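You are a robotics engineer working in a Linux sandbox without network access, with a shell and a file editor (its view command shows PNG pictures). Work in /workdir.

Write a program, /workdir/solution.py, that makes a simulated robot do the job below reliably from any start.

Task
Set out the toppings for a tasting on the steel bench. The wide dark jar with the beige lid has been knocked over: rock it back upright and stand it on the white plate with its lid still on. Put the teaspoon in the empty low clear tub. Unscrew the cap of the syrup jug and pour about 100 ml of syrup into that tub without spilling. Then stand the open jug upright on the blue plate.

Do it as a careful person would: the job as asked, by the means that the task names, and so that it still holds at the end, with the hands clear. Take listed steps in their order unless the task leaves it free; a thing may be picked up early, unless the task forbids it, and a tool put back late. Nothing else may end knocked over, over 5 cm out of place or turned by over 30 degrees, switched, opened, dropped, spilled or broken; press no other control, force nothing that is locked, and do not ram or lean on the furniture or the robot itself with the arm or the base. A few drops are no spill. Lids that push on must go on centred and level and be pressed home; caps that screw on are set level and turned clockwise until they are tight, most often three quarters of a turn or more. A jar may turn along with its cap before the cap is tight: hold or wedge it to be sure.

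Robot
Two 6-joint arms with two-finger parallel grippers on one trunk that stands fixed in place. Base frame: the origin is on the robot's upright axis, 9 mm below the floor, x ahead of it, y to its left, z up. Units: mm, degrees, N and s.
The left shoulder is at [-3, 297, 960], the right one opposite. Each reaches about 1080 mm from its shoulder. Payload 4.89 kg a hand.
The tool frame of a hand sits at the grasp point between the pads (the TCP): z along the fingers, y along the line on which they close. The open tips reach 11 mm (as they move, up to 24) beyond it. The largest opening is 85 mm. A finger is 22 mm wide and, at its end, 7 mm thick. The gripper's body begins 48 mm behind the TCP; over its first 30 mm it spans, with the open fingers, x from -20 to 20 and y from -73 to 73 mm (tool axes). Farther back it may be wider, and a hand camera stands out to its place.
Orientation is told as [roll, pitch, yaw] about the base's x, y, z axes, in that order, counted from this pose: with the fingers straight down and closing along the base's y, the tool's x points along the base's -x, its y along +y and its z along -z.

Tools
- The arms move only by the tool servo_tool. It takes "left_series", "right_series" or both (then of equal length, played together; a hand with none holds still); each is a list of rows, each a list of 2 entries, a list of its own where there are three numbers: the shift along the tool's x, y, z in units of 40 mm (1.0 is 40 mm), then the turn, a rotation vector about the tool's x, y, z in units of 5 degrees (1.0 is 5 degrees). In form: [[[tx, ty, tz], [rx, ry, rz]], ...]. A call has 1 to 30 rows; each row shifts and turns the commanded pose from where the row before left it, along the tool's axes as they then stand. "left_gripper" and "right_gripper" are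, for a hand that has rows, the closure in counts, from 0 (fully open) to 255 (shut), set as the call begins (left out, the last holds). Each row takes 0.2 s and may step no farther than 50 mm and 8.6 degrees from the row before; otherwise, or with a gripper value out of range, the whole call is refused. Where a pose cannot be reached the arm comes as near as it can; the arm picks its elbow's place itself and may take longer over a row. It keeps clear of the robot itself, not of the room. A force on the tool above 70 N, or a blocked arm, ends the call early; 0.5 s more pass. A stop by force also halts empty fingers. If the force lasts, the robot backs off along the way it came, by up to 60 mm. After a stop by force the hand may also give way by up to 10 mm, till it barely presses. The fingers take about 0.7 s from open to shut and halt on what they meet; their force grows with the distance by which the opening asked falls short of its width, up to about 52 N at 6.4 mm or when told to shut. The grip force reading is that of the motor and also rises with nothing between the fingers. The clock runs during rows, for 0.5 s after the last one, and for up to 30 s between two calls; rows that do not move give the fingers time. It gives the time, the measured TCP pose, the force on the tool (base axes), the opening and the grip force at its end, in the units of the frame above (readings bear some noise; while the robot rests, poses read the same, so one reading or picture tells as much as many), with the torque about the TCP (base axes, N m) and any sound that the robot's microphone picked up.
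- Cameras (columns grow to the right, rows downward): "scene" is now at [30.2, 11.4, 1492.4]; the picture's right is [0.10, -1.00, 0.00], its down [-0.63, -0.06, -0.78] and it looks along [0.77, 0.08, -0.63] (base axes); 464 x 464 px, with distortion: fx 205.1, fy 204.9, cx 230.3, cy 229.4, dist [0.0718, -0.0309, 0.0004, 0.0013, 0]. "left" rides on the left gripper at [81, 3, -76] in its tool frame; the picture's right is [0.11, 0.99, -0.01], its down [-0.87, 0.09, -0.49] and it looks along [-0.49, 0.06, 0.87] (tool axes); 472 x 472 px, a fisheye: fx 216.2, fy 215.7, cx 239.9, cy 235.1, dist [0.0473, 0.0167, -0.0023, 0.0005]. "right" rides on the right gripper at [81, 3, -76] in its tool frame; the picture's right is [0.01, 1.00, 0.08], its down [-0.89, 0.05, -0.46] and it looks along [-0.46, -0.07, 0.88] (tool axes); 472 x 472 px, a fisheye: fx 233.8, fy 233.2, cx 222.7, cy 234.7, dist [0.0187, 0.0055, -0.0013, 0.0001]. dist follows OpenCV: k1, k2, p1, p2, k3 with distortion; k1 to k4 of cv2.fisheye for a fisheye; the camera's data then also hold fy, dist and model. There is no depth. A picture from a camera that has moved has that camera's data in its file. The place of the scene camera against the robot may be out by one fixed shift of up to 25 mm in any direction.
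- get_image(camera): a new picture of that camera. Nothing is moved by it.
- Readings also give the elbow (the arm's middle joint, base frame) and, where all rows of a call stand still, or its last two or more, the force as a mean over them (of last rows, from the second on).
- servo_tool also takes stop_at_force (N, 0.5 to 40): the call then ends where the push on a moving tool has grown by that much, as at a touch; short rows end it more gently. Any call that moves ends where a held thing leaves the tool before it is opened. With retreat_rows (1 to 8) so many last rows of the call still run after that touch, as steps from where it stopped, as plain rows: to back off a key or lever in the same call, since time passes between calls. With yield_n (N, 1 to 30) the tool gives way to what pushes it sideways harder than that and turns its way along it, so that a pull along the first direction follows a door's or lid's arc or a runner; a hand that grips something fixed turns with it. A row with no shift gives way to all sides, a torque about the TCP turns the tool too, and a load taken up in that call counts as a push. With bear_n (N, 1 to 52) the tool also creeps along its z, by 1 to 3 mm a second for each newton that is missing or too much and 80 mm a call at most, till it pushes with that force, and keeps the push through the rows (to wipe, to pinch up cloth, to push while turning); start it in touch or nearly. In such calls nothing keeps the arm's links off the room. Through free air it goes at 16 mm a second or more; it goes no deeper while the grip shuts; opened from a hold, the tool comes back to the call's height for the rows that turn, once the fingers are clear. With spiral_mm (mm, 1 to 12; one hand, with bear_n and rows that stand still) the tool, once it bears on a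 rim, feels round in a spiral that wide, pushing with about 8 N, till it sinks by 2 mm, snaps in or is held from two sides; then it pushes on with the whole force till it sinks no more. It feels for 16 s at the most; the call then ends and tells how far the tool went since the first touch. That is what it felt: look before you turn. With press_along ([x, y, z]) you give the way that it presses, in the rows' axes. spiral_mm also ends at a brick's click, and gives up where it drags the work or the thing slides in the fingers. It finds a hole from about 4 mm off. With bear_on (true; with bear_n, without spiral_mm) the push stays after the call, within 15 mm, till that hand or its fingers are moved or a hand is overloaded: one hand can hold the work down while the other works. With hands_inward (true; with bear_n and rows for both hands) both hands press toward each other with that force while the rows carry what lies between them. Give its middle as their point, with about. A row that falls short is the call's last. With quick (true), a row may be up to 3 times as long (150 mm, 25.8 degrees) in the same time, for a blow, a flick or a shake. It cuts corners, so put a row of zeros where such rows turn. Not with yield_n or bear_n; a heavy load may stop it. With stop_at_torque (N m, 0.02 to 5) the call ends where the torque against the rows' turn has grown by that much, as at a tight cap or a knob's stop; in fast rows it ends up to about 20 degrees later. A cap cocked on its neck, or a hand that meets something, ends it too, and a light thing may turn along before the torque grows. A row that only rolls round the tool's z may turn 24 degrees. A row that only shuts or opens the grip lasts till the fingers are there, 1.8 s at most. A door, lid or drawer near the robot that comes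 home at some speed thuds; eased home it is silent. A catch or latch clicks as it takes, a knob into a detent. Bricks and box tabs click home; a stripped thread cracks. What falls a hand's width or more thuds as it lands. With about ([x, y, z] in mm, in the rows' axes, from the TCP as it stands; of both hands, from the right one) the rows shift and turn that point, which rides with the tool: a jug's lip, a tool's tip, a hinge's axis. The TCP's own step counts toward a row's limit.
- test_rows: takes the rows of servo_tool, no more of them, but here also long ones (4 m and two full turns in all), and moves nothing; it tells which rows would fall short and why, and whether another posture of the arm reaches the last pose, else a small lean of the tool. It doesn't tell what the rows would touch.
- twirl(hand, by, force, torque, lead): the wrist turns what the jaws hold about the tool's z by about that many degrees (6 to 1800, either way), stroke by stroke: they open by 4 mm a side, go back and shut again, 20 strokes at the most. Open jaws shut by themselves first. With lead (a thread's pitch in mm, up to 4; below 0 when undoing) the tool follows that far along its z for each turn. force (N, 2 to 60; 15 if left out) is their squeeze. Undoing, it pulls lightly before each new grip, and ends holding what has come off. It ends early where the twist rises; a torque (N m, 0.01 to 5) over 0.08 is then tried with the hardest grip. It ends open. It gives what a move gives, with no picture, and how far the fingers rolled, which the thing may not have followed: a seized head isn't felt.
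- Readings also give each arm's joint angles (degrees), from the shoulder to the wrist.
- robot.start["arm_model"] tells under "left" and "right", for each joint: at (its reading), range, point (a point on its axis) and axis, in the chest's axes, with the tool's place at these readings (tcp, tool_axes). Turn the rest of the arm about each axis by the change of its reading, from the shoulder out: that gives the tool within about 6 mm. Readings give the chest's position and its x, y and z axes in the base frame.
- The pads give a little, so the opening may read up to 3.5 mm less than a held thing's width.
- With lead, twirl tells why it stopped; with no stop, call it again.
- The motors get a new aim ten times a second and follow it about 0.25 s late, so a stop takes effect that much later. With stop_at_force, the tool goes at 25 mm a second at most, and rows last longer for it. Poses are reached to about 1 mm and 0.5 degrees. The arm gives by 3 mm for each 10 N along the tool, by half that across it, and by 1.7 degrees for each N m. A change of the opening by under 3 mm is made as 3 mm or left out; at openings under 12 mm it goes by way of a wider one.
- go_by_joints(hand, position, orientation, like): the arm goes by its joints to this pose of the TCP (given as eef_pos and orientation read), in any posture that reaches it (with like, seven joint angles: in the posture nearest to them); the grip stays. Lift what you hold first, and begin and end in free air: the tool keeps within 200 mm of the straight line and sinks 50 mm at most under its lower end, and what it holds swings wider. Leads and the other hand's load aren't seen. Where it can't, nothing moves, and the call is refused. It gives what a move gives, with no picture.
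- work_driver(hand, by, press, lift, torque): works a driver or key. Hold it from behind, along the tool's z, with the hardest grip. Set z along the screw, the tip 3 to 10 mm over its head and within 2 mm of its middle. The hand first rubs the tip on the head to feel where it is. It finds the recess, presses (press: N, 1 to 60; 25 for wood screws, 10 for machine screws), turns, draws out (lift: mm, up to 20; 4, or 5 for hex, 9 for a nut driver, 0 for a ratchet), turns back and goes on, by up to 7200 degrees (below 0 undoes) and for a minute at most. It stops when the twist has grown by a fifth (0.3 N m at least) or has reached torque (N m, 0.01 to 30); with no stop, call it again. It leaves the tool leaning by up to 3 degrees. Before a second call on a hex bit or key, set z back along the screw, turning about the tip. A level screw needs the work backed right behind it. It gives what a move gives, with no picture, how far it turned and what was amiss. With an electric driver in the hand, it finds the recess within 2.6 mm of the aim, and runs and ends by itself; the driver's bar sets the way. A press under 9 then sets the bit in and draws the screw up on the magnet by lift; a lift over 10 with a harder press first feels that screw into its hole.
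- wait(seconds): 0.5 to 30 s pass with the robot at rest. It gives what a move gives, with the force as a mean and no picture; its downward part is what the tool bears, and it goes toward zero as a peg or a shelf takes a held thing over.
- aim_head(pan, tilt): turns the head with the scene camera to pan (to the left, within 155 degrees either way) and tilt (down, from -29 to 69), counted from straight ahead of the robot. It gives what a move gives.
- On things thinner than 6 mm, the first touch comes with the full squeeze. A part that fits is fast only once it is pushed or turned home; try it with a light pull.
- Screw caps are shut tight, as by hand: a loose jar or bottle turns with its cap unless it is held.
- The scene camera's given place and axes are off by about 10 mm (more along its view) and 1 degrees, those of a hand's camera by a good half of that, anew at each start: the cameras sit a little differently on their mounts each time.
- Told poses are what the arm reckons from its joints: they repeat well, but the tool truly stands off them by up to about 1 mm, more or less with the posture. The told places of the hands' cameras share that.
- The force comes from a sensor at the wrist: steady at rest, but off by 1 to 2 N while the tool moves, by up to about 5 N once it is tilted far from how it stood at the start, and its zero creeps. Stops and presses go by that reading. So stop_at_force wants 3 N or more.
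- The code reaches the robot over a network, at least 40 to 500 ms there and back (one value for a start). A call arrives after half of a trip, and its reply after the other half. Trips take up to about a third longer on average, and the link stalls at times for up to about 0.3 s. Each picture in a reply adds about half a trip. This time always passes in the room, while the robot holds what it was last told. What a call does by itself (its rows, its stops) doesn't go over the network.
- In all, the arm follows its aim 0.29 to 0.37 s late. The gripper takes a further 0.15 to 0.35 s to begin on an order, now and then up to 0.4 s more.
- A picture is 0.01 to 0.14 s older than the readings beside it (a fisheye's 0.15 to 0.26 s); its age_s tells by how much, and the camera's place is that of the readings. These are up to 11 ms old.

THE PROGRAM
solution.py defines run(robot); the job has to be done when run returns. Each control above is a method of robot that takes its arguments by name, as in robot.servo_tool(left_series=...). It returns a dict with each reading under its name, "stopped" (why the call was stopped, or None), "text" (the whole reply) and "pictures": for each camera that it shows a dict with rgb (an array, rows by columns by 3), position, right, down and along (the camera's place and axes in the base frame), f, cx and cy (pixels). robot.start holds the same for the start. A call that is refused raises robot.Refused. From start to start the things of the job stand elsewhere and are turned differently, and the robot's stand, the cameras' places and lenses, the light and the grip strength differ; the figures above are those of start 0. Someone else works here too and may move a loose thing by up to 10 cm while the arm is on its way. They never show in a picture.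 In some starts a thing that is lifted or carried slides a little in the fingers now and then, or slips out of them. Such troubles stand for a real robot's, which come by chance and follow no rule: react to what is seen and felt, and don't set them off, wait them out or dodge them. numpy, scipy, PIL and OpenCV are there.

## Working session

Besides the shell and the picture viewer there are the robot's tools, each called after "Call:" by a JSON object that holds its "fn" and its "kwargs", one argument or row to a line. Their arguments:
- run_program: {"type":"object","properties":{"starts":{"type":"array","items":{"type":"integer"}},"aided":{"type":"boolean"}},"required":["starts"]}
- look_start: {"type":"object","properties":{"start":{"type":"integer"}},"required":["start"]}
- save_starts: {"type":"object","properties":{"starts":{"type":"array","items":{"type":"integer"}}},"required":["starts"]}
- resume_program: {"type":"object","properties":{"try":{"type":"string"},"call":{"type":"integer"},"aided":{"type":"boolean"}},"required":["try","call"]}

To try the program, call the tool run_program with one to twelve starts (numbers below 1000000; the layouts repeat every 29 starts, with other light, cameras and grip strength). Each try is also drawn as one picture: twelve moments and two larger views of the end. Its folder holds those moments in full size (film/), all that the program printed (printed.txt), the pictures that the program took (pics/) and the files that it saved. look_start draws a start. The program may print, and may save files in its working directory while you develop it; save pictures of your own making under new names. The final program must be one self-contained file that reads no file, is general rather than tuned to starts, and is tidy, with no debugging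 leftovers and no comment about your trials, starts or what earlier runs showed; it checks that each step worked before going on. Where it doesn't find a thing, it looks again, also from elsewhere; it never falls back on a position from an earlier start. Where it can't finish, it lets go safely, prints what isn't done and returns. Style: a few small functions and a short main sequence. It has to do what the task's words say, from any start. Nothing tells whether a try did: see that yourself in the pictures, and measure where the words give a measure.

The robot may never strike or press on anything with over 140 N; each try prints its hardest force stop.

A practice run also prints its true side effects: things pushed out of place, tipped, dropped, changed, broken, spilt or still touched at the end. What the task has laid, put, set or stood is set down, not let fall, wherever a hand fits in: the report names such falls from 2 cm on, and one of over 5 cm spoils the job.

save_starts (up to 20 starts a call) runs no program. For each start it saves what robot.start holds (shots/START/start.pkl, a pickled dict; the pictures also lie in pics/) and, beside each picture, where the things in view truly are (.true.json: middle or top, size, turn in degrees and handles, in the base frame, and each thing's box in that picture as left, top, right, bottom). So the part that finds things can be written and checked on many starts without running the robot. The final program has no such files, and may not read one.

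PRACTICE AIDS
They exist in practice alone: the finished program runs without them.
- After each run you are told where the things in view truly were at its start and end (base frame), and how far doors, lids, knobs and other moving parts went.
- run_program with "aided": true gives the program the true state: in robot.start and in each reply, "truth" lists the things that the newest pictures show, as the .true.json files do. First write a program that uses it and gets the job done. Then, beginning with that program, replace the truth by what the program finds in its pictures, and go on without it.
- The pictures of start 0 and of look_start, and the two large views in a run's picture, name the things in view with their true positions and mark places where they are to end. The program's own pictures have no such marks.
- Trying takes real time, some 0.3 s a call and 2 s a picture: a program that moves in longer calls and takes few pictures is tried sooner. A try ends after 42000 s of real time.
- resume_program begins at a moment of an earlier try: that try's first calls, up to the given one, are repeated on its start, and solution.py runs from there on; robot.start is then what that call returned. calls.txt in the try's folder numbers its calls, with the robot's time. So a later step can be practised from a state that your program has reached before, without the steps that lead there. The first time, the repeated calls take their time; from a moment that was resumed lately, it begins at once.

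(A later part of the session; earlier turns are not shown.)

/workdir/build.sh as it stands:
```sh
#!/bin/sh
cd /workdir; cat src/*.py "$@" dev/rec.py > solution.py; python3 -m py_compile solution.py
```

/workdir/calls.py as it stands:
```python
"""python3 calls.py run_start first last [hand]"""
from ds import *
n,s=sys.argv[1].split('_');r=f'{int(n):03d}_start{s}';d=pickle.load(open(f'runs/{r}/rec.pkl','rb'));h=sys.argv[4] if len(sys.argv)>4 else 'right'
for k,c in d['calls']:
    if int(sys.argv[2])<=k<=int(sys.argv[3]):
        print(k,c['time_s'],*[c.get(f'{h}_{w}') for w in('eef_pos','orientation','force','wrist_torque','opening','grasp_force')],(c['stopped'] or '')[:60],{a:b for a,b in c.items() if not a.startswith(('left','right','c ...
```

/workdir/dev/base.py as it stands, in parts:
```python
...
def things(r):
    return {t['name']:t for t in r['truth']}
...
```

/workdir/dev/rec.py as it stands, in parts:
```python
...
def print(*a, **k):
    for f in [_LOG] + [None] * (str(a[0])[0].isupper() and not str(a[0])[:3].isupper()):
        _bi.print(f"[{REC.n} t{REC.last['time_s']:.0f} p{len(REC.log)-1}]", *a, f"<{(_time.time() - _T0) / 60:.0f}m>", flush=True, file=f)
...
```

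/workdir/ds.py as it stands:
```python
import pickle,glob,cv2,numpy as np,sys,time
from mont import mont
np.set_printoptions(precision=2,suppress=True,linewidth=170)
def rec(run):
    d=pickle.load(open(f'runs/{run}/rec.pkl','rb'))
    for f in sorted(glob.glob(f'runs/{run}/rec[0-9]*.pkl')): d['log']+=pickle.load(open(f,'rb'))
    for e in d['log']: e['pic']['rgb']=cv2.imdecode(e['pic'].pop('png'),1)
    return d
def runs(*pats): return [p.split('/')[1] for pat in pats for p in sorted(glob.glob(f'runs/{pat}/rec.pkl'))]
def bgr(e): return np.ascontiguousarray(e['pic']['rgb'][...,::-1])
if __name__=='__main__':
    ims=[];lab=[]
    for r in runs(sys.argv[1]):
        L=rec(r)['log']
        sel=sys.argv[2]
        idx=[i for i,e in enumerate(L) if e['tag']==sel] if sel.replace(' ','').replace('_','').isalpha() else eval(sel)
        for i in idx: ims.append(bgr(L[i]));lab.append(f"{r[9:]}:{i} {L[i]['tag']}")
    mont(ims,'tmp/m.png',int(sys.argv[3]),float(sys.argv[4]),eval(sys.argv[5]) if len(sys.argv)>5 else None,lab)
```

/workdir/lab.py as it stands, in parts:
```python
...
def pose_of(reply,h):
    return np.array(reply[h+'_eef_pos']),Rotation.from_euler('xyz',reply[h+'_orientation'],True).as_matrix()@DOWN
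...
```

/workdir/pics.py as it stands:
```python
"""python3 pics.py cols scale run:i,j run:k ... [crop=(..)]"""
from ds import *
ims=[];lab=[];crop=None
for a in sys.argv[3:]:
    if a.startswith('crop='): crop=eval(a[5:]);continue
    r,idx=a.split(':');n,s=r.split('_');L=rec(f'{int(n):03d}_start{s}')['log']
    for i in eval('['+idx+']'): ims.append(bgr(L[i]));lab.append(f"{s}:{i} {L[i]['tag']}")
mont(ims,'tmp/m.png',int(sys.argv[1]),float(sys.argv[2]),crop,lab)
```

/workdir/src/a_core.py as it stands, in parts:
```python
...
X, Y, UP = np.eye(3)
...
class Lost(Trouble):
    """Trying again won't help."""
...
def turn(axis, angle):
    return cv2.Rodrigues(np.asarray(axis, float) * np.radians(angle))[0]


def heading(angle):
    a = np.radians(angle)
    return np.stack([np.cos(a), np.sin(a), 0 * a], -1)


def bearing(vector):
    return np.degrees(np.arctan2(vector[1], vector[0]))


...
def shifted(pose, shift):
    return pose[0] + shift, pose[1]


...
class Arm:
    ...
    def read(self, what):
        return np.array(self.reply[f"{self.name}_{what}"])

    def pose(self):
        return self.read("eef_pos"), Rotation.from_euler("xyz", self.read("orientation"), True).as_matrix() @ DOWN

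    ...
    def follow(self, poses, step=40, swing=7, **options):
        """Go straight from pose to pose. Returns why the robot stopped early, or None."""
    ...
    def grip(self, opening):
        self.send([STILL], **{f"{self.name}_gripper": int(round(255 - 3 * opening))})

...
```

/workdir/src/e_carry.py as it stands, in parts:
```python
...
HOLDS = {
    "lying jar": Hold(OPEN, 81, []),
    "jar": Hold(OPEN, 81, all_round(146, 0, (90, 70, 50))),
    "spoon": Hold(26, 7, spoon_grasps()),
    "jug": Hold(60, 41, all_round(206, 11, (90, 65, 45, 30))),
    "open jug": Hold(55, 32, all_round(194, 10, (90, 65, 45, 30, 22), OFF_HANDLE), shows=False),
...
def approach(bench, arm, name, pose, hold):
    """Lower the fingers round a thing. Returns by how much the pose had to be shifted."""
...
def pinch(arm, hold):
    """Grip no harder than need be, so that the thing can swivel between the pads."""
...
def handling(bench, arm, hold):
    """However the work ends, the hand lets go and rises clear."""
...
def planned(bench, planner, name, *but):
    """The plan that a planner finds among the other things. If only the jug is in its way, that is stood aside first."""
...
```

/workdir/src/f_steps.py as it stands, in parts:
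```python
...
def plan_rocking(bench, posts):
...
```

```bash
cd /workdir && grep -v "true \[" runs/037_start14/log.txt | sed -n '28,200p' | cut -c1-130 | grep -v "pour 7"
```

```text
[103 t186 p22] grip 6.8 50.7 <5m>
[107 t195 p23] DEV target tub 0.74 [ 1.5 -1.1  0. ] <5m>
[115 t208 p24] see tub with spoon [ 753.5 -323.8  852.9] 167 err [ 1.5  2.2 -0.1]  tilt 0 <5m>
[115 t208 p24] ===== open_syrup <5m>
[118 t211 p25] see tub with spoon [ 754.3 -323.5  852.9] 170 err [ 2.3  2.5 -0.1]  tilt 0 <5m>
[121 t216 p26] see jug [ 770.7 -154.7  852.9] 243 err [-1.   1.7 -0.1] -2 tilt 0 <5m>
[121 t216 p26] approach jug right pitch 90 <5m>
[124 t225 p27] DEV hover jug 0.61 [ 1.4 -0.4  0. ] <6m>
[128 t231 p27] grip 40.8 51.2 <6m>
[139 t253 p28] see tub with spoon [ 753.5 -322.8  852.9] 170 err [ 1.5  3.2 -0.1]  tilt 0 <6m>
[142 t259 p29] see jug [ 828.5 -206.6  852.9] 143 err [-1.6  1.  -0.1] 2 tilt 0 <7m>
[142 t259 p29] approach jug right pitch 90 <7m>
[145 t267 p30] DEV hover jug 0.68 [2.1 0.6 0. ] <7m>
[149 t274 p30] grip 40.8 51.0 <7m>
[150 t277 p30] DEV loosen 10 0.06 [ 1.8 -1.7 18.2] 51.6 <7m>
[156 t287 p30] grip 40.8 51.7 <8m>
[162 t306 p30] grip 40.5 50.4 <8m>
[166 t316 p30] DEV lift 1 0.43999999999999995 40.5 <9m>
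[176 t336 p31] see tub with spoon [ 754.3 -324.3  852.9] 168 err [ 2.3  1.7 -0.1]  tilt 0 <9m>
[179 t342 p32] see open jug [ 832.5 -206.6  852.9] 148 err [-0.8  0.7 -0.1] 2 tilt 0 <10m>
[179 t342 p32] ===== pour_syrup <10m>
[182 t348 p33] see tub with spoon [ 754.3 -323.8  852.9] 167 err [ 2.3  2.2 -0.1]  tilt 0 <10m>
[185 t352 p34] see cap [ 757.  -109.8  852.9] 0 err [ 1.   2.2 -0.1]  tilt 0 <10m>
[188 t359 p35] see open jug [ 832.2 -206.6  852.9] 147 err [-1.2  0.7 -0.1] 1 tilt 0 <10m>
[188 t359 p35] approach open jug right pitch 45 <10m>
[191 t363 p36] DEV hover open jug 0.94 [ 1.5 -0.7  0. ] <10m>
[195 t369 p36] pinch 10.4 30.8 <10m>
[199 t383 p37] DEV target tub with spoon 0.75 [-3.  0.  0.] <11m>
[220 t415 p44] DEV pour 80.2 1.0 0 0.0 [ 0.   0.6 -6.3] [-0.1  0.1  0. ] 10.4 <12m>
[223 t419 p45] DEV pour 81.9 1.0 0 0.0 [-0.2  0.2 -5.5] [0.1 0.  0. ] 10.4 <13m>
[226 t423 p46] DEV pour 83.6 1.0 0 0.0 [-0.4  0.  -4.4] [-0.1 -0.1  0. ] 10.4 <15m>
[229 t428 p47] DEV pour 85.3 1.0 0 0.0 [-0.4  0.3 -4.8] [-0.  -0.1  0. ] 10.4 <17m>
[232 t432 p48] DEV pour 87.0 1.0 1 1.0 [ 0.1 -0.2 -4.6] [-0.1  0.1  0. ] 10.4 <19m>
[235 t437 p49] DEV pour 88 1.0 5 2.7 [ 0.   0.7 -5.2] [-0.   0.1 -0. ] 10.4 <22m>
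[238 t444 p50] DEV pour 88 4.0 24 4.5 [-0.2  0.9 -5.7] [-0. -0. -0.] 10.4 <29m>
[241 t452 p51] DEV pour 88 4.0 27 0.6 [-0.3  1.3 -5.6] [-0.1 -0.  -0. ] 10.4 <33m>
[245 t462 p52] DEV pour 88 6 31 0.6 [ 0.   0.5 -5.7] [ 0.1 -0.  -0. ] 10.4 <36m>
[249 t472 p53] DEV pour 88 6 32 0.2 [ 0.3  0.6 -5.8] [-0.   0.1  0. ] 10.4 <39m>
[258 t498 p54] see tub with spoon [ 753.8 -324.8  852.9] 170 err [ 1.8  3.2 -0.1]  tilt 0 <43m>
[264 t506 p56] see cap [764.  -84.8 852.9] 0 err [ 1.   2.2 -0.1]  tilt 0 <43m>
[267 t512 p57] see open jug [ 841.8 -212.6  852.9] 147 err [-0.5  0.6 -0.1] 0 tilt 0 <43m>
[267 t512 p57] approach cap right pitch 90 <43m>
[270 t520 p58] DEV hover cap 0.56 [-1.5 -1.   0. ] <43m>
[274 t527 p58] grip 40.5 50.6 <43m>
[284 t542 p59] see tub with spoon [ 753.8 -325.3  852.9] 170 err [ 1.8  2.7 -0.1]  tilt 0 <44m>
[287 t546 p60] see cap [ 755.8 -113.3  852.9] 0 err [ 1.8  2.7 -0.1]  tilt 0 <44m>
[290 t553 p61] see open jug [ 841.5 -212.1  852.9] 148 err [-0.9  1.1 -0.1] 0 tilt 0 <44m>
[290 t553 p61] approach open jug right pitch 45 <44m>
[293 t557 p62] DEV hover open jug 0.93 [ 1.5 -1.2  0. ] <44m>
[297 t564 p62] pinch 10.4 30.1 <45m>
[301 t577 p63] DEV target tub with spoon 0.63 [-2.7 -0.8  0. ] <46m>
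[325 t613 p71] DEV pour 81.5 1.0 31 0.0 [-0.2  0.5 -5.5] [-0.1 -0.   0. ] 10.4 <48m>
[328 t618 p72] DEV pour 83.2 1.0 32 1.0 [-0.2 -0.1 -4.8] [0.1 0.1 0. ] 10.4 <48m>
[331 t622 p73] DEV pour 84.6 1.0 32 0.0 [ 0.1 -0.1 -5.5] [-0.1  0.1  0. ] 10.4 <49m>
[334 t626 p74] DEV pour 86.3 1.0 32 0.0 [-0.2  0.3 -5.7] [-0.1  0.   0. ] 10.4 <51m>
[337 t631 p75] DEV pour 88 1.0 32 0.0 [-0.3  0.5 -6.1] [-0.1  0.   0. ] 10.4 <53m>
[341 t641 p76] DEV pour 88 6 33 0.2 [ 0.1  0.3 -6. ] [-0.1  0.1  0. ] 10.4 <55m>
[345 t651 p77] DEV pour 88 6 32 -0.2 [-0.1  1.1 -5.9] [-0.1  0.1  0. ] 10.4 <57m>
[351 t671 p77] ===== stand_jug <58m>
[355 t681 p78] see blue plate [1001.5   30.9  852.9] 0 err [ 2.5  1.9 -0.1]  tilt 0 <58m>
[361 t692 p80] see open jug [ 862.1 -228.6  852.9] 145 err [-1.1  0.8 -0.1] 1 tilt 0 <59m>
[361 t692 p80] approach open jug left pitch 30 <59m>
[367 t712 p80] grip 32.8 51.7 <59m>
[371 t719 p81] DEV target blue plate 0.07 [-103.8 -130.3    0. ] <59m>
[379 t732 p82] see blue plate [997.8  27.6 852.9] 0 err [-1.2 -1.4 -0.1]  tilt 0 <60m>
[382 t738 p83] see open jug [1003.1   27.4  858.9] 144 err [ 0.9 -1.2 -0.1] 1 tilt 0 <60m>
[382 t738 p83] The tasting is set out, with about 32 ml of syrup. <60m>
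[382 t738 p83] Not done: the rest of the portion, as no more came out of the jug. <60m>
```

```bash
cd /workdir && cat > heel.py <<'E'
from lab import *
import sys
for r in runs(*sys.argv[1:]):
    d=rec(r);o=[];prev=None
    L=d['log']
    for i,e in enumerate(L):
        if e['tag'] in('pour','target tub with spoon') and (e['tag']!='pour' or L[i-1]['tag']!='pour' or i+1==len(L) or L[i+1]['tag']!='pour'):
            T={t['name']:t for t in e['truth']}
            if 'maple syrup jug' not in T: continue
            j=T['maple syrup jug'];pose=pose_of(e['reply'],e['cam']);yaw=bearing(pose[1][:,1])+90
            tubc=np.array(T['portion tub']['centre']);z0=T['portion tub']['foot_top_z'][0]
            if heading(yaw)@(tubc-pose[0])>0: yaw+=180
            ax=turn(UP,yaw)@turn(Y,-j['tilt']);org=np.array(j['centre'])-ax@[4,0,102.5]
            heel=org+ax@[-45,0,4];grip=ax.T@(pose[0]+11*pose[1][:,2]-org);lip=org+ax@[-16,0,205]
            R=turn(UP,yaw+180).T
            capc=np.array(T['jug cap']['centre']) if 'jug cap' in T else None
            print(r[4:],i,e['tag'][:4],'tilt',j['tilt'],'grip',grip.round(0),'heel-cap',(R@(heel-capc))[:2].round(0) if capc is not None else '','heel-tub',(R@(heel-tubc))[:2].round(0),'foot',j['foot_top_z'][0]-z0,'lip',(R@(lip-[*tubc[:2],z0])).round(0),e['reply'][e['cam']+'_grasp_force'])
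E
python3 heel.py "037_*" "035_start0"
```

```text
start1 37 targ tilt 60 grip [ 40.  -1. 178.] heel-cap [12.  5.] heel-tub [-198.    5.] foot 15.0 lip [-38.   5. 147.] 15.3
start1 38 pour tilt 58 grip [ 39.  -0. 178.] heel-cap [9. 4.] heel-tub [-201.    2.] foot 16.0 lip [-46.   2. 152.] 15.4
start1 49 pour tilt 76 grip [ 40.   0. 175.] heel-cap [-2.  5.] heel-tub [-211.    2.] foot 18.0 lip [-23.   2. 100.] 15.2
start14 37 targ tilt 46 grip [ 44.  -1. 185.] heel-cap [67. -2.] heel-tub [-159.    4.] foot -4.0 lip [-34.   4. 163.] 21.0
start14 38 pour tilt 52 grip [ 45.   0. 184.] heel-cap [41. -3.] heel-tub [-186.    2.] foot -5.0 lip [-45.   2. 148.] 21.0
start14 53 pour tilt 72 grip [ 45.  -0. 176.] heel-cap [39. -4.] heel-tub [-203.    1.] foot -3.0 lip [-20.   1.  93.] 20.3
start14 63 targ tilt 38 grip [ 32.  -2. 193.] heel-cap [67.  9.] heel-tub [-146.    4.] foot -4.0 lip [-45.   4. 178.] 19.6
start14 64 pour tilt 48 grip [ 35.  -3. 191.] heel-cap [68.  9.] heel-tub [-183.   -1.] foot -5.0 lip [-53.  -1. 158.] 19.4
start14 77 pour tilt 70 grip [ 37.  -3. 188.] heel-cap [43.  9.] heel-tub [-209.   -0.] foot -4.0 lip [-30.  -0.  98.] 19.6
start15 48 targ tilt 63 grip [ 45.  -0. 181.] heel-cap [-1.  2.] heel-tub [-213.    1.] foot 16.0 lip [-47.   1. 140.] 23.9
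start15 49 pour tilt 63 grip [ 45.  -0. 180.] heel-cap [-3.  1.] heel-tub [-215.   -1.] foot 16.0 lip [-49.  -1. 140.] 24.3
start15 59 pour tilt 77 grip [ 46.  -0. 177.] heel-cap [-4.  1.] heel-tub [-216.   -2.] foot 18.0 lip [-27.  -2.  98.] 24.1
start16 39 targ tilt 62 grip [ 42.   1. 177.] heel-cap [ 7. -0.] heel-tub [-206.   -1.] foot 15.0 lip [-42.  -1. 141.] 16.1
start16 40 pour tilt 60 grip [ 42.  -0. 178.] heel-cap [ 7. -1.] heel-tub [-206.   -2.] foot 15.0 lip [-46.  -2. 147.] 16.1
start16 48 pour tilt 71 grip [ 43.  -0. 176.] heel-cap [ 5. -1.] heel-tub [-208.   -2.] foot 17.0 lip [-28.  -2. 115.] 16.5
start17 59 targ tilt 61 grip [ 42.   0. 179.] heel-cap [10. -2.] heel-tub [-203.   -1.] foot 15.0 lip [-42.  -1. 144.] 10.2
start17 60 pour tilt 59 grip [ 42.   0. 179.] heel-cap [10. -2.] heel-tub [-203.    1.] foot 15.0 lip [-46.   1. 150.] 9.8
start17 72 pour tilt 78 grip [ 42.   1. 174.] heel-cap [ 1. -1.] heel-tub [-212.    1.] foot 17.0 lip [-22.   1.  94.] 9.6
start4 37 targ tilt 60 grip [ 41.   0. 180.] heel-cap [5. 1.] heel-tub [-199.   -0.] foot 16.0 lip [-39.  -0. 148.] 33.2
start4 38 pour tilt 59 grip [ 41.   0. 180.] heel-cap [4. 0.] heel-tub [-202.    2.] foot 16.0 lip [-45.   2. 150.] 33.6
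start4 46 pour tilt 70 grip [ 41.  -0. 177.] heel-cap [-1.  2.] heel-tub [-203.    2.] foot 17.0 lip [-24.   2. 119.] 33.1
start5 42 targ tilt 62 grip [ 41.  -0. 178.] heel-cap [6. 7.] heel-tub [-209.    8.] foot 15.0 lip [-45.   8. 141.] 22.7
start5 43 pour tilt 61 grip [ 42.  -0. 179.] heel-cap [3. 6.] heel-tub [-211.    4.] foot 15.0 lip [-50.   4. 144.] 22.2
start5 55 pour tilt 79 grip [ 41.   0. 175.] heel-cap [-4.  7.] heel-tub [-218.    5.] foot 18.0 lip [-27.   5.  91.] 22.5
start6 66 targ tilt 61 grip [ 42.  -0. 179.] heel-cap [ 9. -1.] heel-tub [-200.    1.] foot 15.0 lip [-39.   1. 145.] 49.2
start6 67 pour tilt 60 grip [ 41.  -1. 180.] heel-cap [ 0. -1.] heel-tub [-209.   -0.] foot 15.0 lip [-49.  -0. 147.] 48.4
start6 79 pour tilt 78 grip [ 42.  -0. 176.] heel-cap [-7. -0.] heel-tub [-216.    0.] foot 18.0 lip [-26.   0.  94.] 24.4
start8 42 targ tilt 61 grip [ 41.   0. 179.] heel-cap [ 9. -0.] heel-tub [-199.    1.] foot 15.0 lip [-37.   1. 144.] 17.4
start8 43 pour tilt 60 grip [ 41.   0. 178.] heel-cap [1. 1.] heel-tub [-207.    2.] foot 16.0 lip [-48.   2. 148.] 17.2
start8 51 pour tilt 71 grip [ 41.   1. 177.] heel-cap [1. 0.] heel-tub [-208.    3.] foot 17.0 lip [-27.   3. 116.] 17.9
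start0 37 targ tilt 61 grip [ 41.   0. 177.] heel-cap [10.  4.] heel-tub [-203.    7.] foot 15.0 lip [-41.   7. 144.] 14.7
start0 38 pour tilt 59 grip [ 41.   1. 178.] heel-cap [9. 5.] heel-tub [-204.    2.] foot 15.0 lip [-47.   2. 150.] 14.6
start0 50 pour tilt 79 grip [ 40.   0. 174.] heel-cap [-4.  4.] heel-tub [-217.    2.] foot 18.0 lip [-25.   2.  91.] 14.6
```

```bash
cd /workdir && python3 calls.py 37_14 193 199 | cut -c1-150; python3 calls.py 37_14 295 301 | cut -c1-150; python3 calls.py 37_14 250 255 | cut -c1-150; echo;  python3 calls.py 37_1 193 199 | cut -c1-150; python3 pics.py 3 1.0 37_14:35,36,37,62,63 37_1:36
```

```text
193 365.8 [791.5, -179.7, 1075.4] [-0.1, 45.2, 146.5] [0.8, 0.1, -0.9] [-0.03, -0.02, 0.01] 35.2 0.0  
194 368.1 [792.3, -179.3, 1040.3] [-0.2, 45.1, 146.5] [0.4, -0.1, -1.1] [-0.03, -0.08, 0.05] 35.2 0.1  
195 369.4 [792.3, -179.1, 1040.2] [-0.2, 45.1, 146.4] [0.2, -0.5, -1.2] [0.09, -0.06, 0.1] 10.4 30.8  
196 376.2 [773.2, -112.1, 1092.6] [-0.1, 22.9, 98.1] [-0.3, 0.1, -11.2] [0.21, 0.02, 0.06] 10.4 21.3  
197 382.1 [757.8, -237.2, 1056.3] [-0.8, -10.2, 89.3] [-0.5, -7.2, 19.5] [0.21, 0.05, 0.05] 10.4 21.3  
198 383.0 [757.9, -237.4, 1056.2] [-0.8, -10.0, 89.3] [-0.4, -7.4, 19.4] [0.12, 0.05, 0.03] 10.4 21.0  
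295 559.8 [800.9, -186.6, 1075.0] [-0.1, 45.3, 147.7] [1.2, -0.1, -1.8] [-0.07, -0.07, 0.01] 35.2 0.0  
296 562.1 [801.5, -186.6, 1040.7] [-0.1, 45.3, 147.7] [1.0, 0.2, -1.4] [-0.07, -0.05, -0.04] 35.2 0.1  
297 563.5 [801.3, -186.7, 1040.7] [-0.2, 45.2, 147.6] [0.8, 0.4, -1.3] [-0.24, -0.16, -0.12] 10.4 30.1  
298 570.2 [774.0, -115.5, 1092.8] [-0.3, 22.9, 98.4] [0.3, -0.2, -11.1] [0.15, 0.06, 0.0] 10.4 19.8  
299 576.1 [757.7, -239.4, 1062.5] [-1.4, -9.9, 89.6] [1.2, -7.0, 26.6] [0.08, 0.11, -0.01] 10.4 19.5  
300 577.0 [757.9, -239.5, 1062.4] [-1.3, -10.0, 89.6] [1.2, -7.1, 26.5] [0.09, 0.12, -0.01] 10.4 19.6  
250 478.9 [768.0, -105.5, 1092.6] [-1.2, 25.0, 94.2] [-1.0, 0.4, -10.9] [0.27, -0.09, 0.08] 10.0 20.3  
251 485.6 [799.0, -184.1, 1043.6] [0.2, 45.1, 146.8] [0.7, -0.7, -11.6] [0.4, 0.47, 0.07] 10.0 20.3  
252 486.5 [792.2, -178.8, 1041.3] [-0.1, 45.6, 146.6] [1.2, 0.0, -7.9] [0.12, 0.02, 0.03] 10.0 20.1  
253 488.2 [792.5, -178.6, 1041.9] [0.0, 45.8, 146.7] [0.7, -0.3, -1.8] [-0.05, -0.12, 0.01] 35.2 0.0  
254 490.1 [792.4, -179.1, 1109.4] [-0.1, 45.0, 146.6] [0.7, 0.1, -1.9] [-0.09, -0.12, -0.01] 35.2 0.1  
255 491.8 [792.3, -179.0, 1109.5] [-0.1, 45.0, 146.6] [0.6, 0.1, -1.8] [-0.08, -0.1, -0.01] 85.2 0.1  

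193 416.6 [753.9, -58.3, 1111.1] [-0.4, 45.3, 109.3] [0.0, -0.8, -1.0] [-0.03, -0.01, 0.07] 35.0 0.0  
194 417.7 [754.6, -57.6, 1076.6] [-0.5, 45.3, 109.3] [0.5, -0.5, -1.1] [-0.08, 0.05, 0.0] 35.0 0.1  
195 420.2 [754.9, -57.3, 1040.9] [-0.4, 45.3, 109.3] [0.6, -0.2, -0.7] [-0.06, 0.07, -0.02] 35.0 0.0  
196 421.7 [754.8, -57.2, 1041.0] [-0.5, 45.3, 109.2] [0.5, 0.7, -0.6] [-0.16, 0.1, -0.09] 9.9 15.4  
197 428.6 [772.2, -243.0, 1081.9] [-0.4, 13.1, 82.4] [2.2, 1.0, -5.8] [0.16, 0.05, -0.06] 9.9 15.4  
198 432.7 [758.3, -347.4, 1047.5] [-0.3, -10.2, 82.6] [0.1, 0.5, -2.2] [0.37, -0.03, 0.0] 9.9 15.4  
199 433.8 [758.2, -347.4, 1047.5] [-0.3, -10.2, 82.6] [0.2, 0.0, -1.7] [0.35, -0.03, 0.01] 9.9 15.3  
```

View /workdir/tmp/m.png

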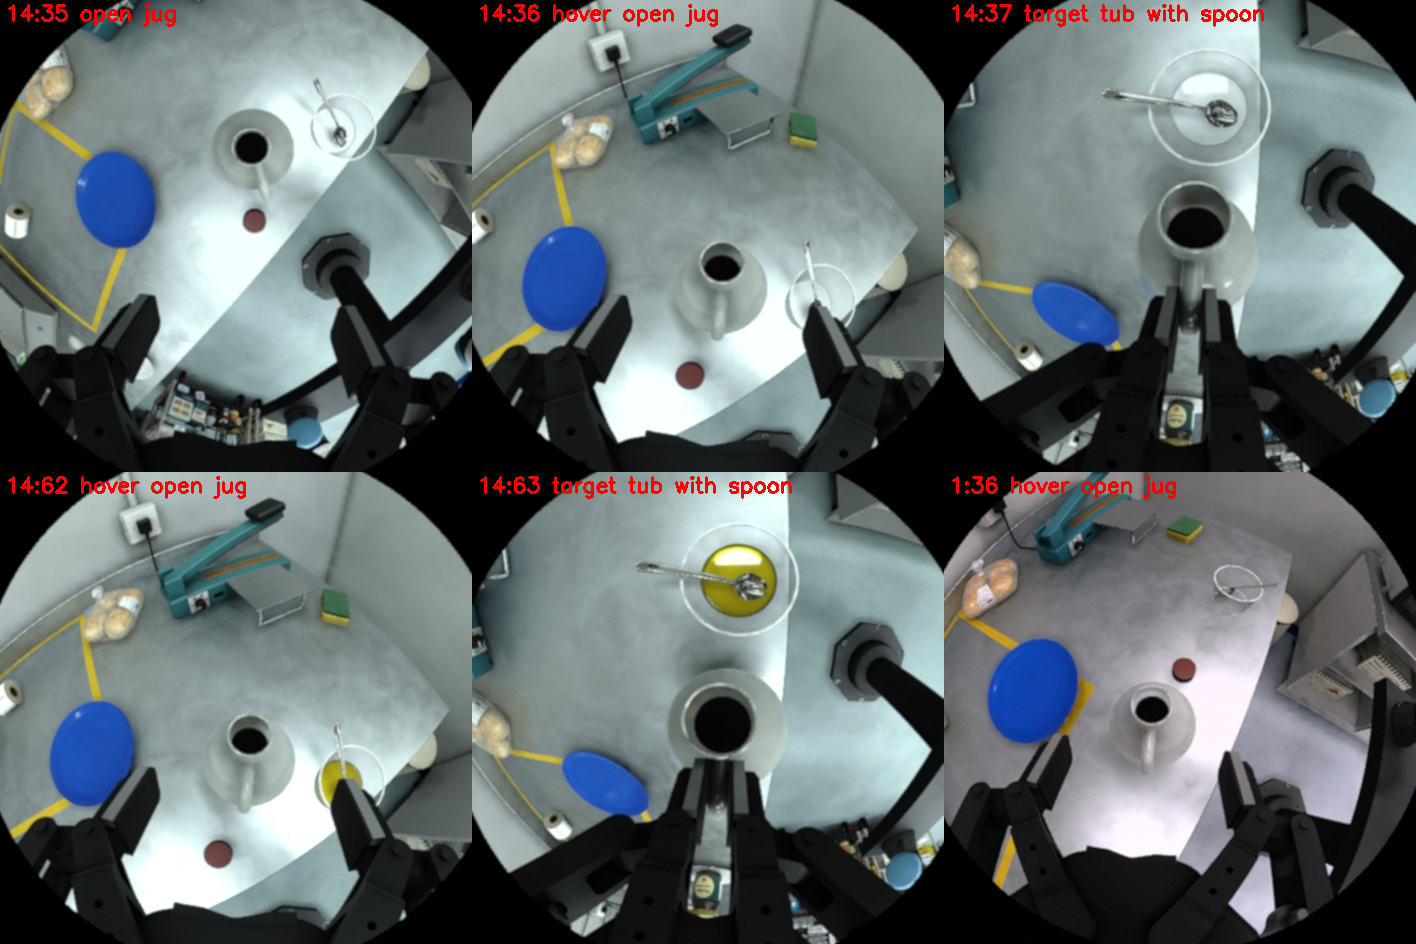

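```bash
cd /workdir && for s in 1 3 4 5 6 8 12 14 15 16 17; do echo "--- $s"; sed -n '/===== stand_jar/,/===== put_spoon/p' runs/037_start$s/log.txt | grep -v "white plate\|=====\|no arm has\| jug" | head -$([ $s = 3 ] && echo 10 || echo 30) | sed 's/ <.*//; s/the commanded.*//; s/; the comm.*//' | grep -v "Looking again, as the left" | cut -c1-105; done
```

```text
--- 1
[49 t115 p12] see lying jar [811.1 182.5 855. ] 352 err [ 0.6 -2.   7. ] 4 tilt 90
[49 t115 p12] approach lying jar left pitch 60
[52 t120 p13] DEV hover lying jar 0.48 [-0.6  0.3  0. ]
[56 t126 p13] pinch 81.7 19.4
[67 t151 p15] see jar [899.4 168.3 855. ] 0 err [ 0.4 -0.7  0. ]  tilt 0
[67 t151 p15] approach jar left pitch 70
[70 t158 p16] DEV hover jar 0.83 [ 1.5 -0.9  0. ]
[74 t165 p16] grip 79.4 71.4
[89 t189 p19] see jar [814.6 449.9 861. ] 0 err [-0.4 -2.1  0. ]  tilt 0
--- 3
[49 t117 p12] see lying jar [727.6 179.1 841.6] 346 err [-0.5 -0.4 11.6] 3 tilt 90
[60 t141 p14] grip 40.8 66.8
[73 t167 p16] see lying jar [727.2 179.5 841.6] 343 err [-0.9  0.1 11.6] 0 tilt 90
[73 t167 p16] approach lying jar left pitch 60
[76 t172 p17] DEV hover lying jar 0.53 [-0.9  0.3  0. ]
[80 t180 p17] pinch 80.8 17.6
[81 t185 p17] STOP stopped in row 20 (left hand): the held thing left the tool; 
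[90 t199 p19] NOT SEEN ('jar', 'lying jar') ('lying jar', array([727.2, 179.5, 841.6]), 35)
[96 t210 p21] see lying jar [618.9 117.  841.6] 337 err [-0.3  1.1  4.6] -3 tilt 90
--- 4
[49 t117 p12] see lying jar [725.7 252.8 850.2] 3 err [-1.3  1.5  7.2] 4 tilt 90
[49 t117 p12] approach lying jar left pitch 60
[52 t122 p13] DEV hover lying jar 0.49 [ 1.5 -1.2  0. ]
[56 t129 p13] pinch 81.7 21.7
[67 t154 p15] see jar [813.8 251.3 850.2] 0 err [-1.2  0.3  0.2]  tilt 0
[67 t154 p15] approach jar left pitch 90
[70 t158 p16] DEV hover jar 0.78 [0.9 0.  0. ]
[74 t166 p16] grip 80.8 80.8
[89 t191 p19] see jar [749.  423.5 856.2] 0 err [-1.  -0.5 -0.8]  tilt 0
--- 5
[46 t104 p12] see lying jar [741.2   6.3 848.6] 0 err [ 4.9 -1.6 17.6] -5 tilt 90
[56 t126 p14] grip 40.8 55.7
[70 t162 p16] see lying jar [739.1   2.8 848.6] 4 err [ 2.9 -1.1 16.6] -2 tilt 90
[70 t162 p16] approach lying jar left pitch 60
[73 t170 p17] DEV hover lying jar 0.44 [-2.   2.2  0. ]
[77 t178 p17] pinch 80.8 16.9
[78 t184 p17] STOP stopped in row 24 (left hand): the held thing left the tool; 
[91 t208 p20] see jar [831.7  11.1 848.6] 0 err [ 1.7  2.1 -0.4]  tilt 0
[91 t208 p20] approach jar left pitch 70
[94 t214 p21] DEV hover jar 0.68 [ 1.2 -3.   0. ]
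[98 t222 p21] grip 80.8 55.1
[113 t247 p24] see jar [904.9 190.7 854.6] 0 err [ 2.9  1.7 -0.4]  tilt 0
--- 6
[108 t227 p28] see lying jar [838.3  59.9 847.1] 357 err [13.3  0.4 13.1] -1 tilt 90
[119 t251 p30] grip 40.3 86.1
[132 t272 p32] see lying jar [827.8  59.4 847.1] 356 err [ 2.8 -0.  13.1] -2 tilt 90
[132 t272 p32] approach lying jar left pitch 50
[135 t277 p33] DEV hover lying jar 0.15 [-1.2 -0.3  0. ]
[138 t281 p33] Looking again, as the lying jar has moved.
[144 t289 p35] see lying jar [826.8  60.4 847.1] -2 err [ 1.8  1.  13.1] 0 tilt 90
[144 t289 p35] approach lying jar left pitch 50
[147 t294 p36] DEV hover lying jar 0.2 [0.3 2.4 0. ]
[150 t298 p36] Looking again, as the lying jar has moved.
[156 t306 p38] see lying jar [826.3  60.3 847.1] 358 err [ 1.3  0.9 13.1] 0 tilt 90
[156 t306 p38] approach lying jar left pitch 50
[159 t310 p39] DEV hover lying jar 0.19 [1.2 1.8 0. ]
[162 t314 p39] Looking again, as the lying jar has moved.
[168 t322 p41] see lying jar [828.3  59.4 847.1] -4 err [ 3.3 -0.1 13.1] -2 tilt 90
[168 t322 p41] approach lying jar left pitch 50
[171 t327 p42] DEV hover lying jar 0.2 [-1.5 -3.3  0. ]
[177 t335 p42] pinch 80.8 21.5
[188 t359 p44] see jar [938.2  49.7 847.1] 0 err [ 1.2 -0.3 -0.9]  tilt 0
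[188 t359 p44] approach jar left pitch 50
[191 t365 p45] DEV hover jar 0.47 [2.7 0.9 0. ]
[195 t371 p45] grip 80.4 82.4
[201 t383 p46] STOP stopped in row 6 (left hand): the force on the tool changed by as much as was asked; 
[210 t394 p48] see jar [765.9 280.4 853.1] 0 err [ 0.9 -0.6 -0.9]  tilt 0
--- 8
[52 t106 p13] see lying jar [702.8   9.5 850.1] 5 err [3.8 2.  7.1] 3 tilt 90
[63 t130 p15] grip 40.8 29.0
[77 t156 p17] see lying jar [702.2   6.  850.1] 2 err [ 3.2 -1.5  7.1] 0 tilt 90
[77 t156 p17] approach lying jar left pitch 60
[80 t161 p18] DEV hover lying jar 0.35 [-1.2 -0.3  0. ]
[84 t167 p18] pinch 81.2 17.0
[95 t192 p20] see jar [802.1   6.4 850.1] 0 err [ 2.1 -0.6  0.1]  tilt 0
[95 t192 p20] approach jar left pitch 70
[98 t196 p21] DEV hover jar 0.67 [1.2 1.5 0. ]
[102 t203 p21] grip 80.4 30.0
[117 t227 p24] see jar [638.  314.5 856.1] 0 err [ 3.  -0.5 -0.9]  tilt 0
--- 12
[50 t105 p12] see lying jar [796.2 176.5 846.3] -2 err [0.8 0.1 6.3] 4 tilt 90
[50 t105 p12] approach lying jar left pitch 50
[53 t109 p13] DEV hover lying jar 0.3 [-0.3  0.9  0. ]
[57 t115 p13] pinch 81.6 17.2
[58 t120 p13] STOP stopped in row 24 (left hand): the held thing left the tool; 
[70 t135 p16] see jar [889.  165.1 846.3] 0 err [-0.  -0.9 -0.7]  tilt 0
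[70 t135 p16] approach jar left pitch 70
[73 t139 p17] DEV hover jar 0.78 [1.8 0.  0. ]
[77 t146 p17] grip 80.4 59.6
[92 t167 p20] see jar [820.9 310.2 852.3] 0 err [-0.1 -0.8 -0.7]  tilt 0
--- 14
[49 t102 p12] see lying jar [756.  241.9 852.9] 6 err [-1.1  0.3  1.9] 4 tilt 90
[49 t102 p12] approach lying jar left pitch 60
[52 t106 p13] DEV hover lying jar 0.29 [10.2  2.4  0. ]
[56 t111 p13] pinch 81.3 17.3
[67 t131 p15] see jar [852.2 253.3 852.9] 0 err [-0.8 -0.7 -0.1]  tilt 0
[67 t131 p15] approach jar left pitch 90
[70 t135 p16] DEV hover jar 0.84 [0.6 0.6 0. ]
[74 t141 p16] grip 80.8 50.7
[89 t161 p19] see jar [786.2 478.5 858.9] 0 err [-0.8  0.5 -0.1]  tilt 0
--- 15
[49 t100 p12] see lying jar [736.7 210.  856.6] 361 err [1.6 2.6 7.6] 3 tilt 90
[49 t100 p12] approach lying jar left pitch 60
[52 t104 p13] DEV hover lying jar 0.42 [-1.2 -0.3  0. ]
[56 t110 p13] pinch 81.5 19.8
[67 t131 p15] see jar [839.3 212.2 856.6] 0 err [1.3 1.2 0.6]  tilt 0
[67 t131 p15] approach jar left pitch 90
[70 t134 p16] DEV hover jar 0.88 [ 0.  -0.6  0. ]
[74 t140 p16] grip 80.9 76.4
[89 t162 p19] see jar [855.6 382.2 862.6] 0 err [ 1.6  1.2 -0.4]  tilt 0
--- 16
[50 t96 p13] see lying jar [ 641.9 -522.1  855.2] 330 err [-0.8  0.8  7.2] 2 tilt 90
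[50 t96 p13] approach lying jar right pitch 60
[53 t100 p14] DEV hover lying jar 0.43 [ 1.2 -1.2  0. ]
[57 t106 p14] pinch 80.7 16.9
[68 t126 p16] see jar [ 713.9 -561.2  855.2] 0 err [-1.1  0.8  0.2]  tilt 0
[68 t126 p16] approach jar right pitch 90
[71 t130 p17] DEV hover jar 0.77 [ 1.2 -1.5  0. ]
[75 t136 p17] grip 80.7 32.5
[93 t162 p21] see jar [ 793.4 -421.2  861.2] 0 err [-0.6  0.8  0.2]  tilt 0
--- 17
[53 t119 p13] see lying jar [744.5 152.6 857.7] 356 err [-2.6  4.   6.7] -1 tilt 90
[64 t143 p15] grip 40.6 33.4
[78 t166 p17] see lying jar [746.1 151.1 857.7] -5 err [-1.   2.5  6.7] -2 tilt 90
[78 t166 p17] approach lying jar left pitch 60
[81 t171 p18] DEV hover lying jar 0.3 [9.9 0.9 0. ]
[85 t176 p18] pinch 80.3 32.4
[86 t180 p18] STOP stopped in row 13 (left hand): the held thing left the tool; 
[98 t195 p21] see lying jar [699.8 151.1 857.7] 356 err [-1.5  0.  16.7] 1 tilt 90
[98 t195 p21] approach lying jar left pitch 60
[101 t200 p22] DEV hover lying jar 0.32 [9.3 2.1 0. ]
[105 t206 p22] pinch 80.3 32.8
[106 t210 p22] STOP stopped in row 17 (left hand): the force on the tool passed its limit at 70 N (the re
[118 t228 p25] see lying jar [612.8  46.  857.7] 1 err [-0.2  0.6  8.7] 3 tilt 90
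[118 t228 p25] approach lying jar left pitch 60
[122 t238 p26] DEV hover lying jar 0.4 [-1.3 -7.3  0. ]
[126 t244 p26] pinch 82.6 17.8
[140 t272 p29] see jar [710.8  68.6 857.7] 0 err [-1.2  0.6 -0.3]  tilt 0
[140 t272 p29] approach jar left pitch 90
[143 t274 p30] DEV hover jar 0.74 [0.6 1.  0. ]
[147 t281 p30] grip 80.0 33.2
[162 t305 p33] see jar [760.6 557.3 863.7] 0 err [-1.4  0.3 -0.3]  tilt 0
```

```bash
cd /workdir && python3 pics.py 4 0.8 37_17:17,18 37_6:32,33 37_3:17 37_5:17 37_12:13 37_14:13; for a in "37_3 79 83" "37_5 76 80" "37_12 56 60" "37_17 84 88" "37_17 104 107" "37_1 55 59" "37_14 55 59"  "37_4 55 59"; do python3 calls.py $a left | cut -c1-130; echo; done
```

```text
79 178.0 [723.7, 181.6, 886.2] [-0.2, -30.0, -16.4] [0.7, -1.9, 0.7] [0.26, 0.12, 0.13] 85.2 0.1  
80 179.8 [723.5, 181.5, 886.3] [-0.2, -30.0, -16.5] [0.5, -2.0, 1.1] [0.3, 0.13, 0.14] 80.8 17.6  
81 184.6 [743.3, 176.0, 989.8] [0.0, -31.0, -16.2] [0.2, -2.1, 0.6] [0.27, 0.06, 0.15] 79.2 0.0 stopped in row 20 (left hand): the
82 186.2 [743.4, 176.2, 989.8] [0.0, -31.0, -16.2] [0.4, -2.0, 0.2] [0.25, 0.06, 0.14] 85.2 0.1  
83 188.4 [743.0, 176.0, 1059.2] [0.0, -31.0, -16.2] [0.8, -2.5, 0.3] [0.31, 0.11, 0.17] 85.2 0.0  

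76 176.0 [735.6, 5.8, 893.0] [-0.1, 30.1, -176.5] [1.1, -0.2, 1.2] [0.0, 0.23, 0.03] 85.1 0.0  
77 177.9 [735.1, 5.5, 893.7] [-0.2, 30.2, -176.7] [1.7, -2.1, 3.1] [0.0, 0.3, 0.05] 80.8 16.9  
78 183.6 [783.5, 8.8, 999.8] [-0.2, 35.6, -176.3] [0.8, -0.2, 1.1] [0.0, 0.2, 0.03] 79.2 0.0 stopped in row 24 (left hand): the he
79 185.2 [783.5, 8.7, 999.9] [-0.2, 35.6, -176.3] [0.9, -0.3, 0.9] [0.01, 0.21, 0.04] 85.1 0.0  
80 187.3 [783.6, 8.9, 1069.9] [-0.2, 35.6, -176.3] [0.4, -0.2, -0.1] [0.0, 0.06, 0.04] 85.1 0.1  

56 113.5 [794.3, 176.0, 893.0] [0.2, -40.3, -2.0] [2.8, -1.5, 0.7] [0.11, 0.37, 0.13] 85.2 0.1  
57 114.8 [794.3, 176.4, 893.8] [-0.1, -40.3, -1.9] [0.9, -3.1, 2.1] [0.04, 0.38, 0.11] 81.6 17.2  
58 120.1 [838.0, 175.1, 1001.1] [-0.2, -52.6, -1.6] [3.9, -2.2, 0.8] [0.11, 0.43, 0.23] 79.2 0.0 stopped in row 24 (left hand): th
59 121.3 [838.1, 175.0, 1001.0] [-0.2, -52.6, -1.6] [3.3, -1.9, 0.7] [0.09, 0.37, 0.2] 85.2 0.0  
60 123.2 [838.1, 175.3, 1071.4] [-0.2, -52.6, -1.6] [3.9, -2.1, 0.4] [0.13, 0.38, 0.21] 85.2 0.0  

84 174.9 [748.5, 153.1, 903.6] [-0.3, -30.0, -5.0] [-1.8, -1.4, 1.2] [0.0, -0.21, -0.01] 85.1 0.1  
85 176.4 [748.2, 152.4, 904.4] [-0.2, -30.0, -5.2] [-3.6, -2.7, 2.9] [-0.03, -0.05, -0.19] 80.3 32.4  
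86 179.5 [749.4, 152.5, 974.9] [0.1, -57.5, -5.2] [-1.5, -0.4, -0.4] [0.01, -0.2, -0.01] 79.4 0.1 stopped in row 13 (left hand): t
87 180.8 [749.4, 152.7, 974.9] [0.1, -57.4, -5.1] [-1.4, -0.5, -0.7] [0.01, -0.23, -0.01] 85.1 0.0  
88 182.7 [748.3, 152.4, 1044.8] [0.1, -57.4, -5.1] [-1.2, -0.9, -0.5] [0.04, -0.17, 0.05] 85.1 0.1  

104 204.7 [701.5, 153.6, 903.5] [-0.1, -30.1, -4.0] [-0.4, -0.8, 0.9] [0.09, -0.01, 0.02] 85.1 0.0  
105 206.2 [701.1, 152.8, 904.3] [0.0, -30.1, -4.2] [-1.1, -2.1, 2.9] [-0.01, -0.13, 0.02] 80.3 32.8  
106 210.2 [703.8, 154.1, 994.6] [-0.6, -60.1, -3.5] [-2.0, -1.8, -3.6] [0.04, 0.05, 0.12] 80.0 15.9 stopped in row 17 (left hand):
107 211.9 [703.7, 154.0, 994.6] [-0.5, -60.1, -3.7] [-1.0, -1.6, -1.2] [0.08, -0.26, 0.13] 85.1 0.1  {'stops so far': '1, the hard

55 124.8 [809.4, 184.3, 902.4] [-0.1, -30.2, -8.2] [0.7, 0.4, -0.3] [-0.04, 0.04, -0.05] 85.1 0.0  
56 126.3 [809.1, 184.2, 903.0] [-0.1, -30.2, -8.3] [0.4, 0.7, 1.6] [-0.09, -0.02, -0.07] 81.7 19.4  
57 133.2 [898.6, 170.7, 1006.3] [-0.2, -20.2, -8.1] [0.7, -0.1, -8.5] [0.05, -0.04, -0.02] 81.3 17.0  
58 134.4 [910.8, 169.4, 1007.1] [0.0, -15.4, -8.2] [-0.9, -0.7, 1.8] [0.02, -0.03, 0.01] 81.3 17.1  
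59 136.8 [910.9, 169.1, 1006.8] [0.1, -15.2, -8.2] [0.6, -0.8, -2.4] [0.03, 0.02, -0.01] 85.1 0.1  

55 110.1 [759.1, 243.0, 898.7] [0.2, -30.2, 5.2] [1.0, -0.7, 0.9] [0.09, 0.18, 0.1] 85.2 0.0  
56 111.2 [758.8, 242.8, 899.0] [0.1, -30.2, 5.2] [1.2, -0.6, 1.0] [0.05, 0.25, 0.07] 81.3 17.3  
57 117.9 [848.9, 251.8, 1003.9] [-0.1, -20.5, 5.5] [0.3, -0.2, -7.7] [0.02, 0.02, 0.01] 80.8 15.7  
58 119.0 [862.3, 253.2, 1003.5] [-0.2, -15.6, 5.6] [-1.2, -0.7, -0.2] [0.11, -0.08, 0.02] 80.8 16.2  
59 120.9 [862.5, 253.3, 1003.7] [-0.1, -15.6, 5.6] [-0.1, 0.0, 0.2] [0.02, 0.0, 0.01] 85.2 0.0  

55 127.9 [723.0, 251.4, 897.2] [-0.2, -29.8, 3.1] [-0.6, -1.0, 2.7] [0.12, 0.07, 0.07] 85.3 0.0  
56 129.4 [722.7, 251.0, 898.2] [-0.2, -29.8, 3.0] [-1.6, -1.3, 3.9] [0.16, -0.03, 0.09] 81.7 21.7  
57 136.5 [813.4, 255.7, 1002.0] [-0.1, -20.3, 3.0] [-1.0, -1.1, -5.0] [0.13, -0.13, 0.02] 81.7 19.6  
58 137.9 [826.3, 256.5, 1003.0] [-0.2, -15.4, 3.0] [-0.9, -1.3, 4.3] [0.16, -0.12, 0.0] 81.7 19.3  
59 140.9 [826.6, 256.2, 1002.7] [0.1, -15.9, 3.0] [-0.8, -1.8, -0.5] [0.13, -0.16, 0.02] 85.3 0.0  
```

View /workdir/tmp/m.png

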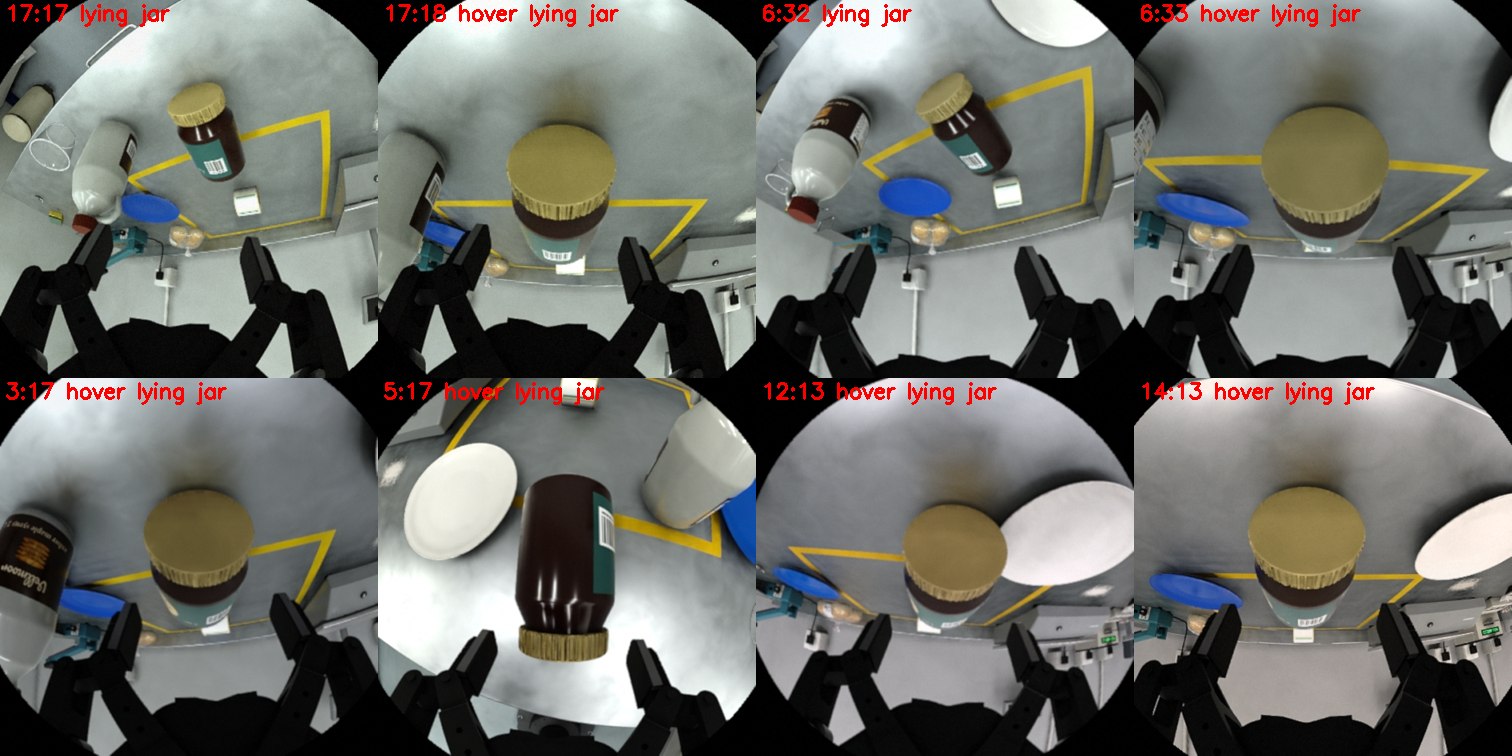

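```bash
cd /workdir && cat > tmp/rock.py <<'E'

def rock_upright(bench):
    arm, way = planned(bench, lambda posts: plan_rocking(bench, posts), "lying jar")
    hold = HOLDS["lying jar"]
    at, yaw = bench.things["lying jar"]
    with handling(bench, arm, hold):
        shift = approach(bench, arm, "lying jar", way[0], hold)
        pinch(arm, hold)
        for k in range(0, len(way), 2):
            why = arm.follow([shifted(pose, shift) for pose in way[max(k - 1, 0):k + 1]], step=10)
            r = bench.robot.get_image(camera=arm.name)
            T = {t['name']: t for t in r['truth']}
            j = T.get('hazelnut spread jar')
            if j:
                ax = turn(UP, yaw) @ turn(Y, -j['tilt']); org = np.array(j['centre']) - 77.5 * ax[:, 2]
                g = ax.T @ (arm.pose()[0] - org); edge = turn(UP, -yaw) @ (org + ax @ [-46, 0, 0] - at)
                print('DEV rock', k * 5, 90 - j['tilt'], 'grip', g, 'edge', edge, 'F', turn(UP, -yaw) @ arm.read('force'), arm.read('opening'), arm.read('grasp_force'))
            if why: break
    raise Lost("done")
E
./build.sh tmp/rock.py; cat runs/037_start24/log.txt | cut -c1-200; python3 calls.py 37_24 25 33 | cut -c1-250
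```

```text
[19 t31 p5] see jug [ 563.2 -546.   854.5] 255 err [ 0.4  0.  -1.5] -4 tilt 0 <1m>
[22 t36 p6] see lying jar [ 623.3 -554.7  854.5] 345 err [-0.4 -1.5  6.5] -2 tilt 90 <1m>
[25 t40 p7] see white plate [ 803.2 -436.5  854.5] 0 err [ 0.2 -0.5 -1.5]  tilt 0 <1m>
[28 t45 p8] see blue plate [ 540.  -837.4  854.5] 0 err [-1.   0.6 -1.5]  tilt 0 <1m>
[31 t50 p9] see spoon [ 227.9 -877.2  854.5] 347 err [ 0.1  1.4 -1.5] 0 tilt 0 <1m>
[32 t53 p9] NOTE right hand out of reach, approached as far as the arm can row 9 (row 9: the arm would meet the robot's body; short by 40.0 mm and 2.0 degrees) <1m>
[32 t53 p9] Stopping, as the right arm right hand out of reach, approached as far as the arm can. Not done: standing the jar on the white plate; putting the spoon in the tub; unscrewing the cap; pouri
26 43.7 [478.2, -775.8, 1138.7] [-0.2, -31.9, -45.7] [0.2, 0.1, -3.1] [-0.15, -0.16, 0.01] 85.1 0.0  
27 44.6 [478.2, -775.9, 1138.6] [-0.3, -31.9, -45.7] [-0.1, 0.3, -2.8] [-0.16, -0.19, 0.03] 85.1 0.1  
29 48.6 [211.0, -862.3, 1093.6] [0.0, -23.9, -45.8] [-0.8, -0.1, -2.0] [-0.08, -0.19, 0.04] 85.1 0.0  
30 49.5 [211.2, -862.1, 1093.9] [0.0, -24.0, -45.7] [-0.5, 0.1, -1.9] [-0.08, -0.15, 0.04] 85.1 0.1  
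32 52.8 [303.1, -584.0, 1137.5] [-0.9, -30.2, -45.6] [0.2, -0.3, -2.6] [-0.08, -0.13, 0.04] 85.1 0.1  
33 55.3 [350.5, -550.5, 1250.4] [0.2, -0.1, 0.3] [0.2, 0.2, 0.2] [-0.02, 0.02, -0.02] 85.1 0.1  
```

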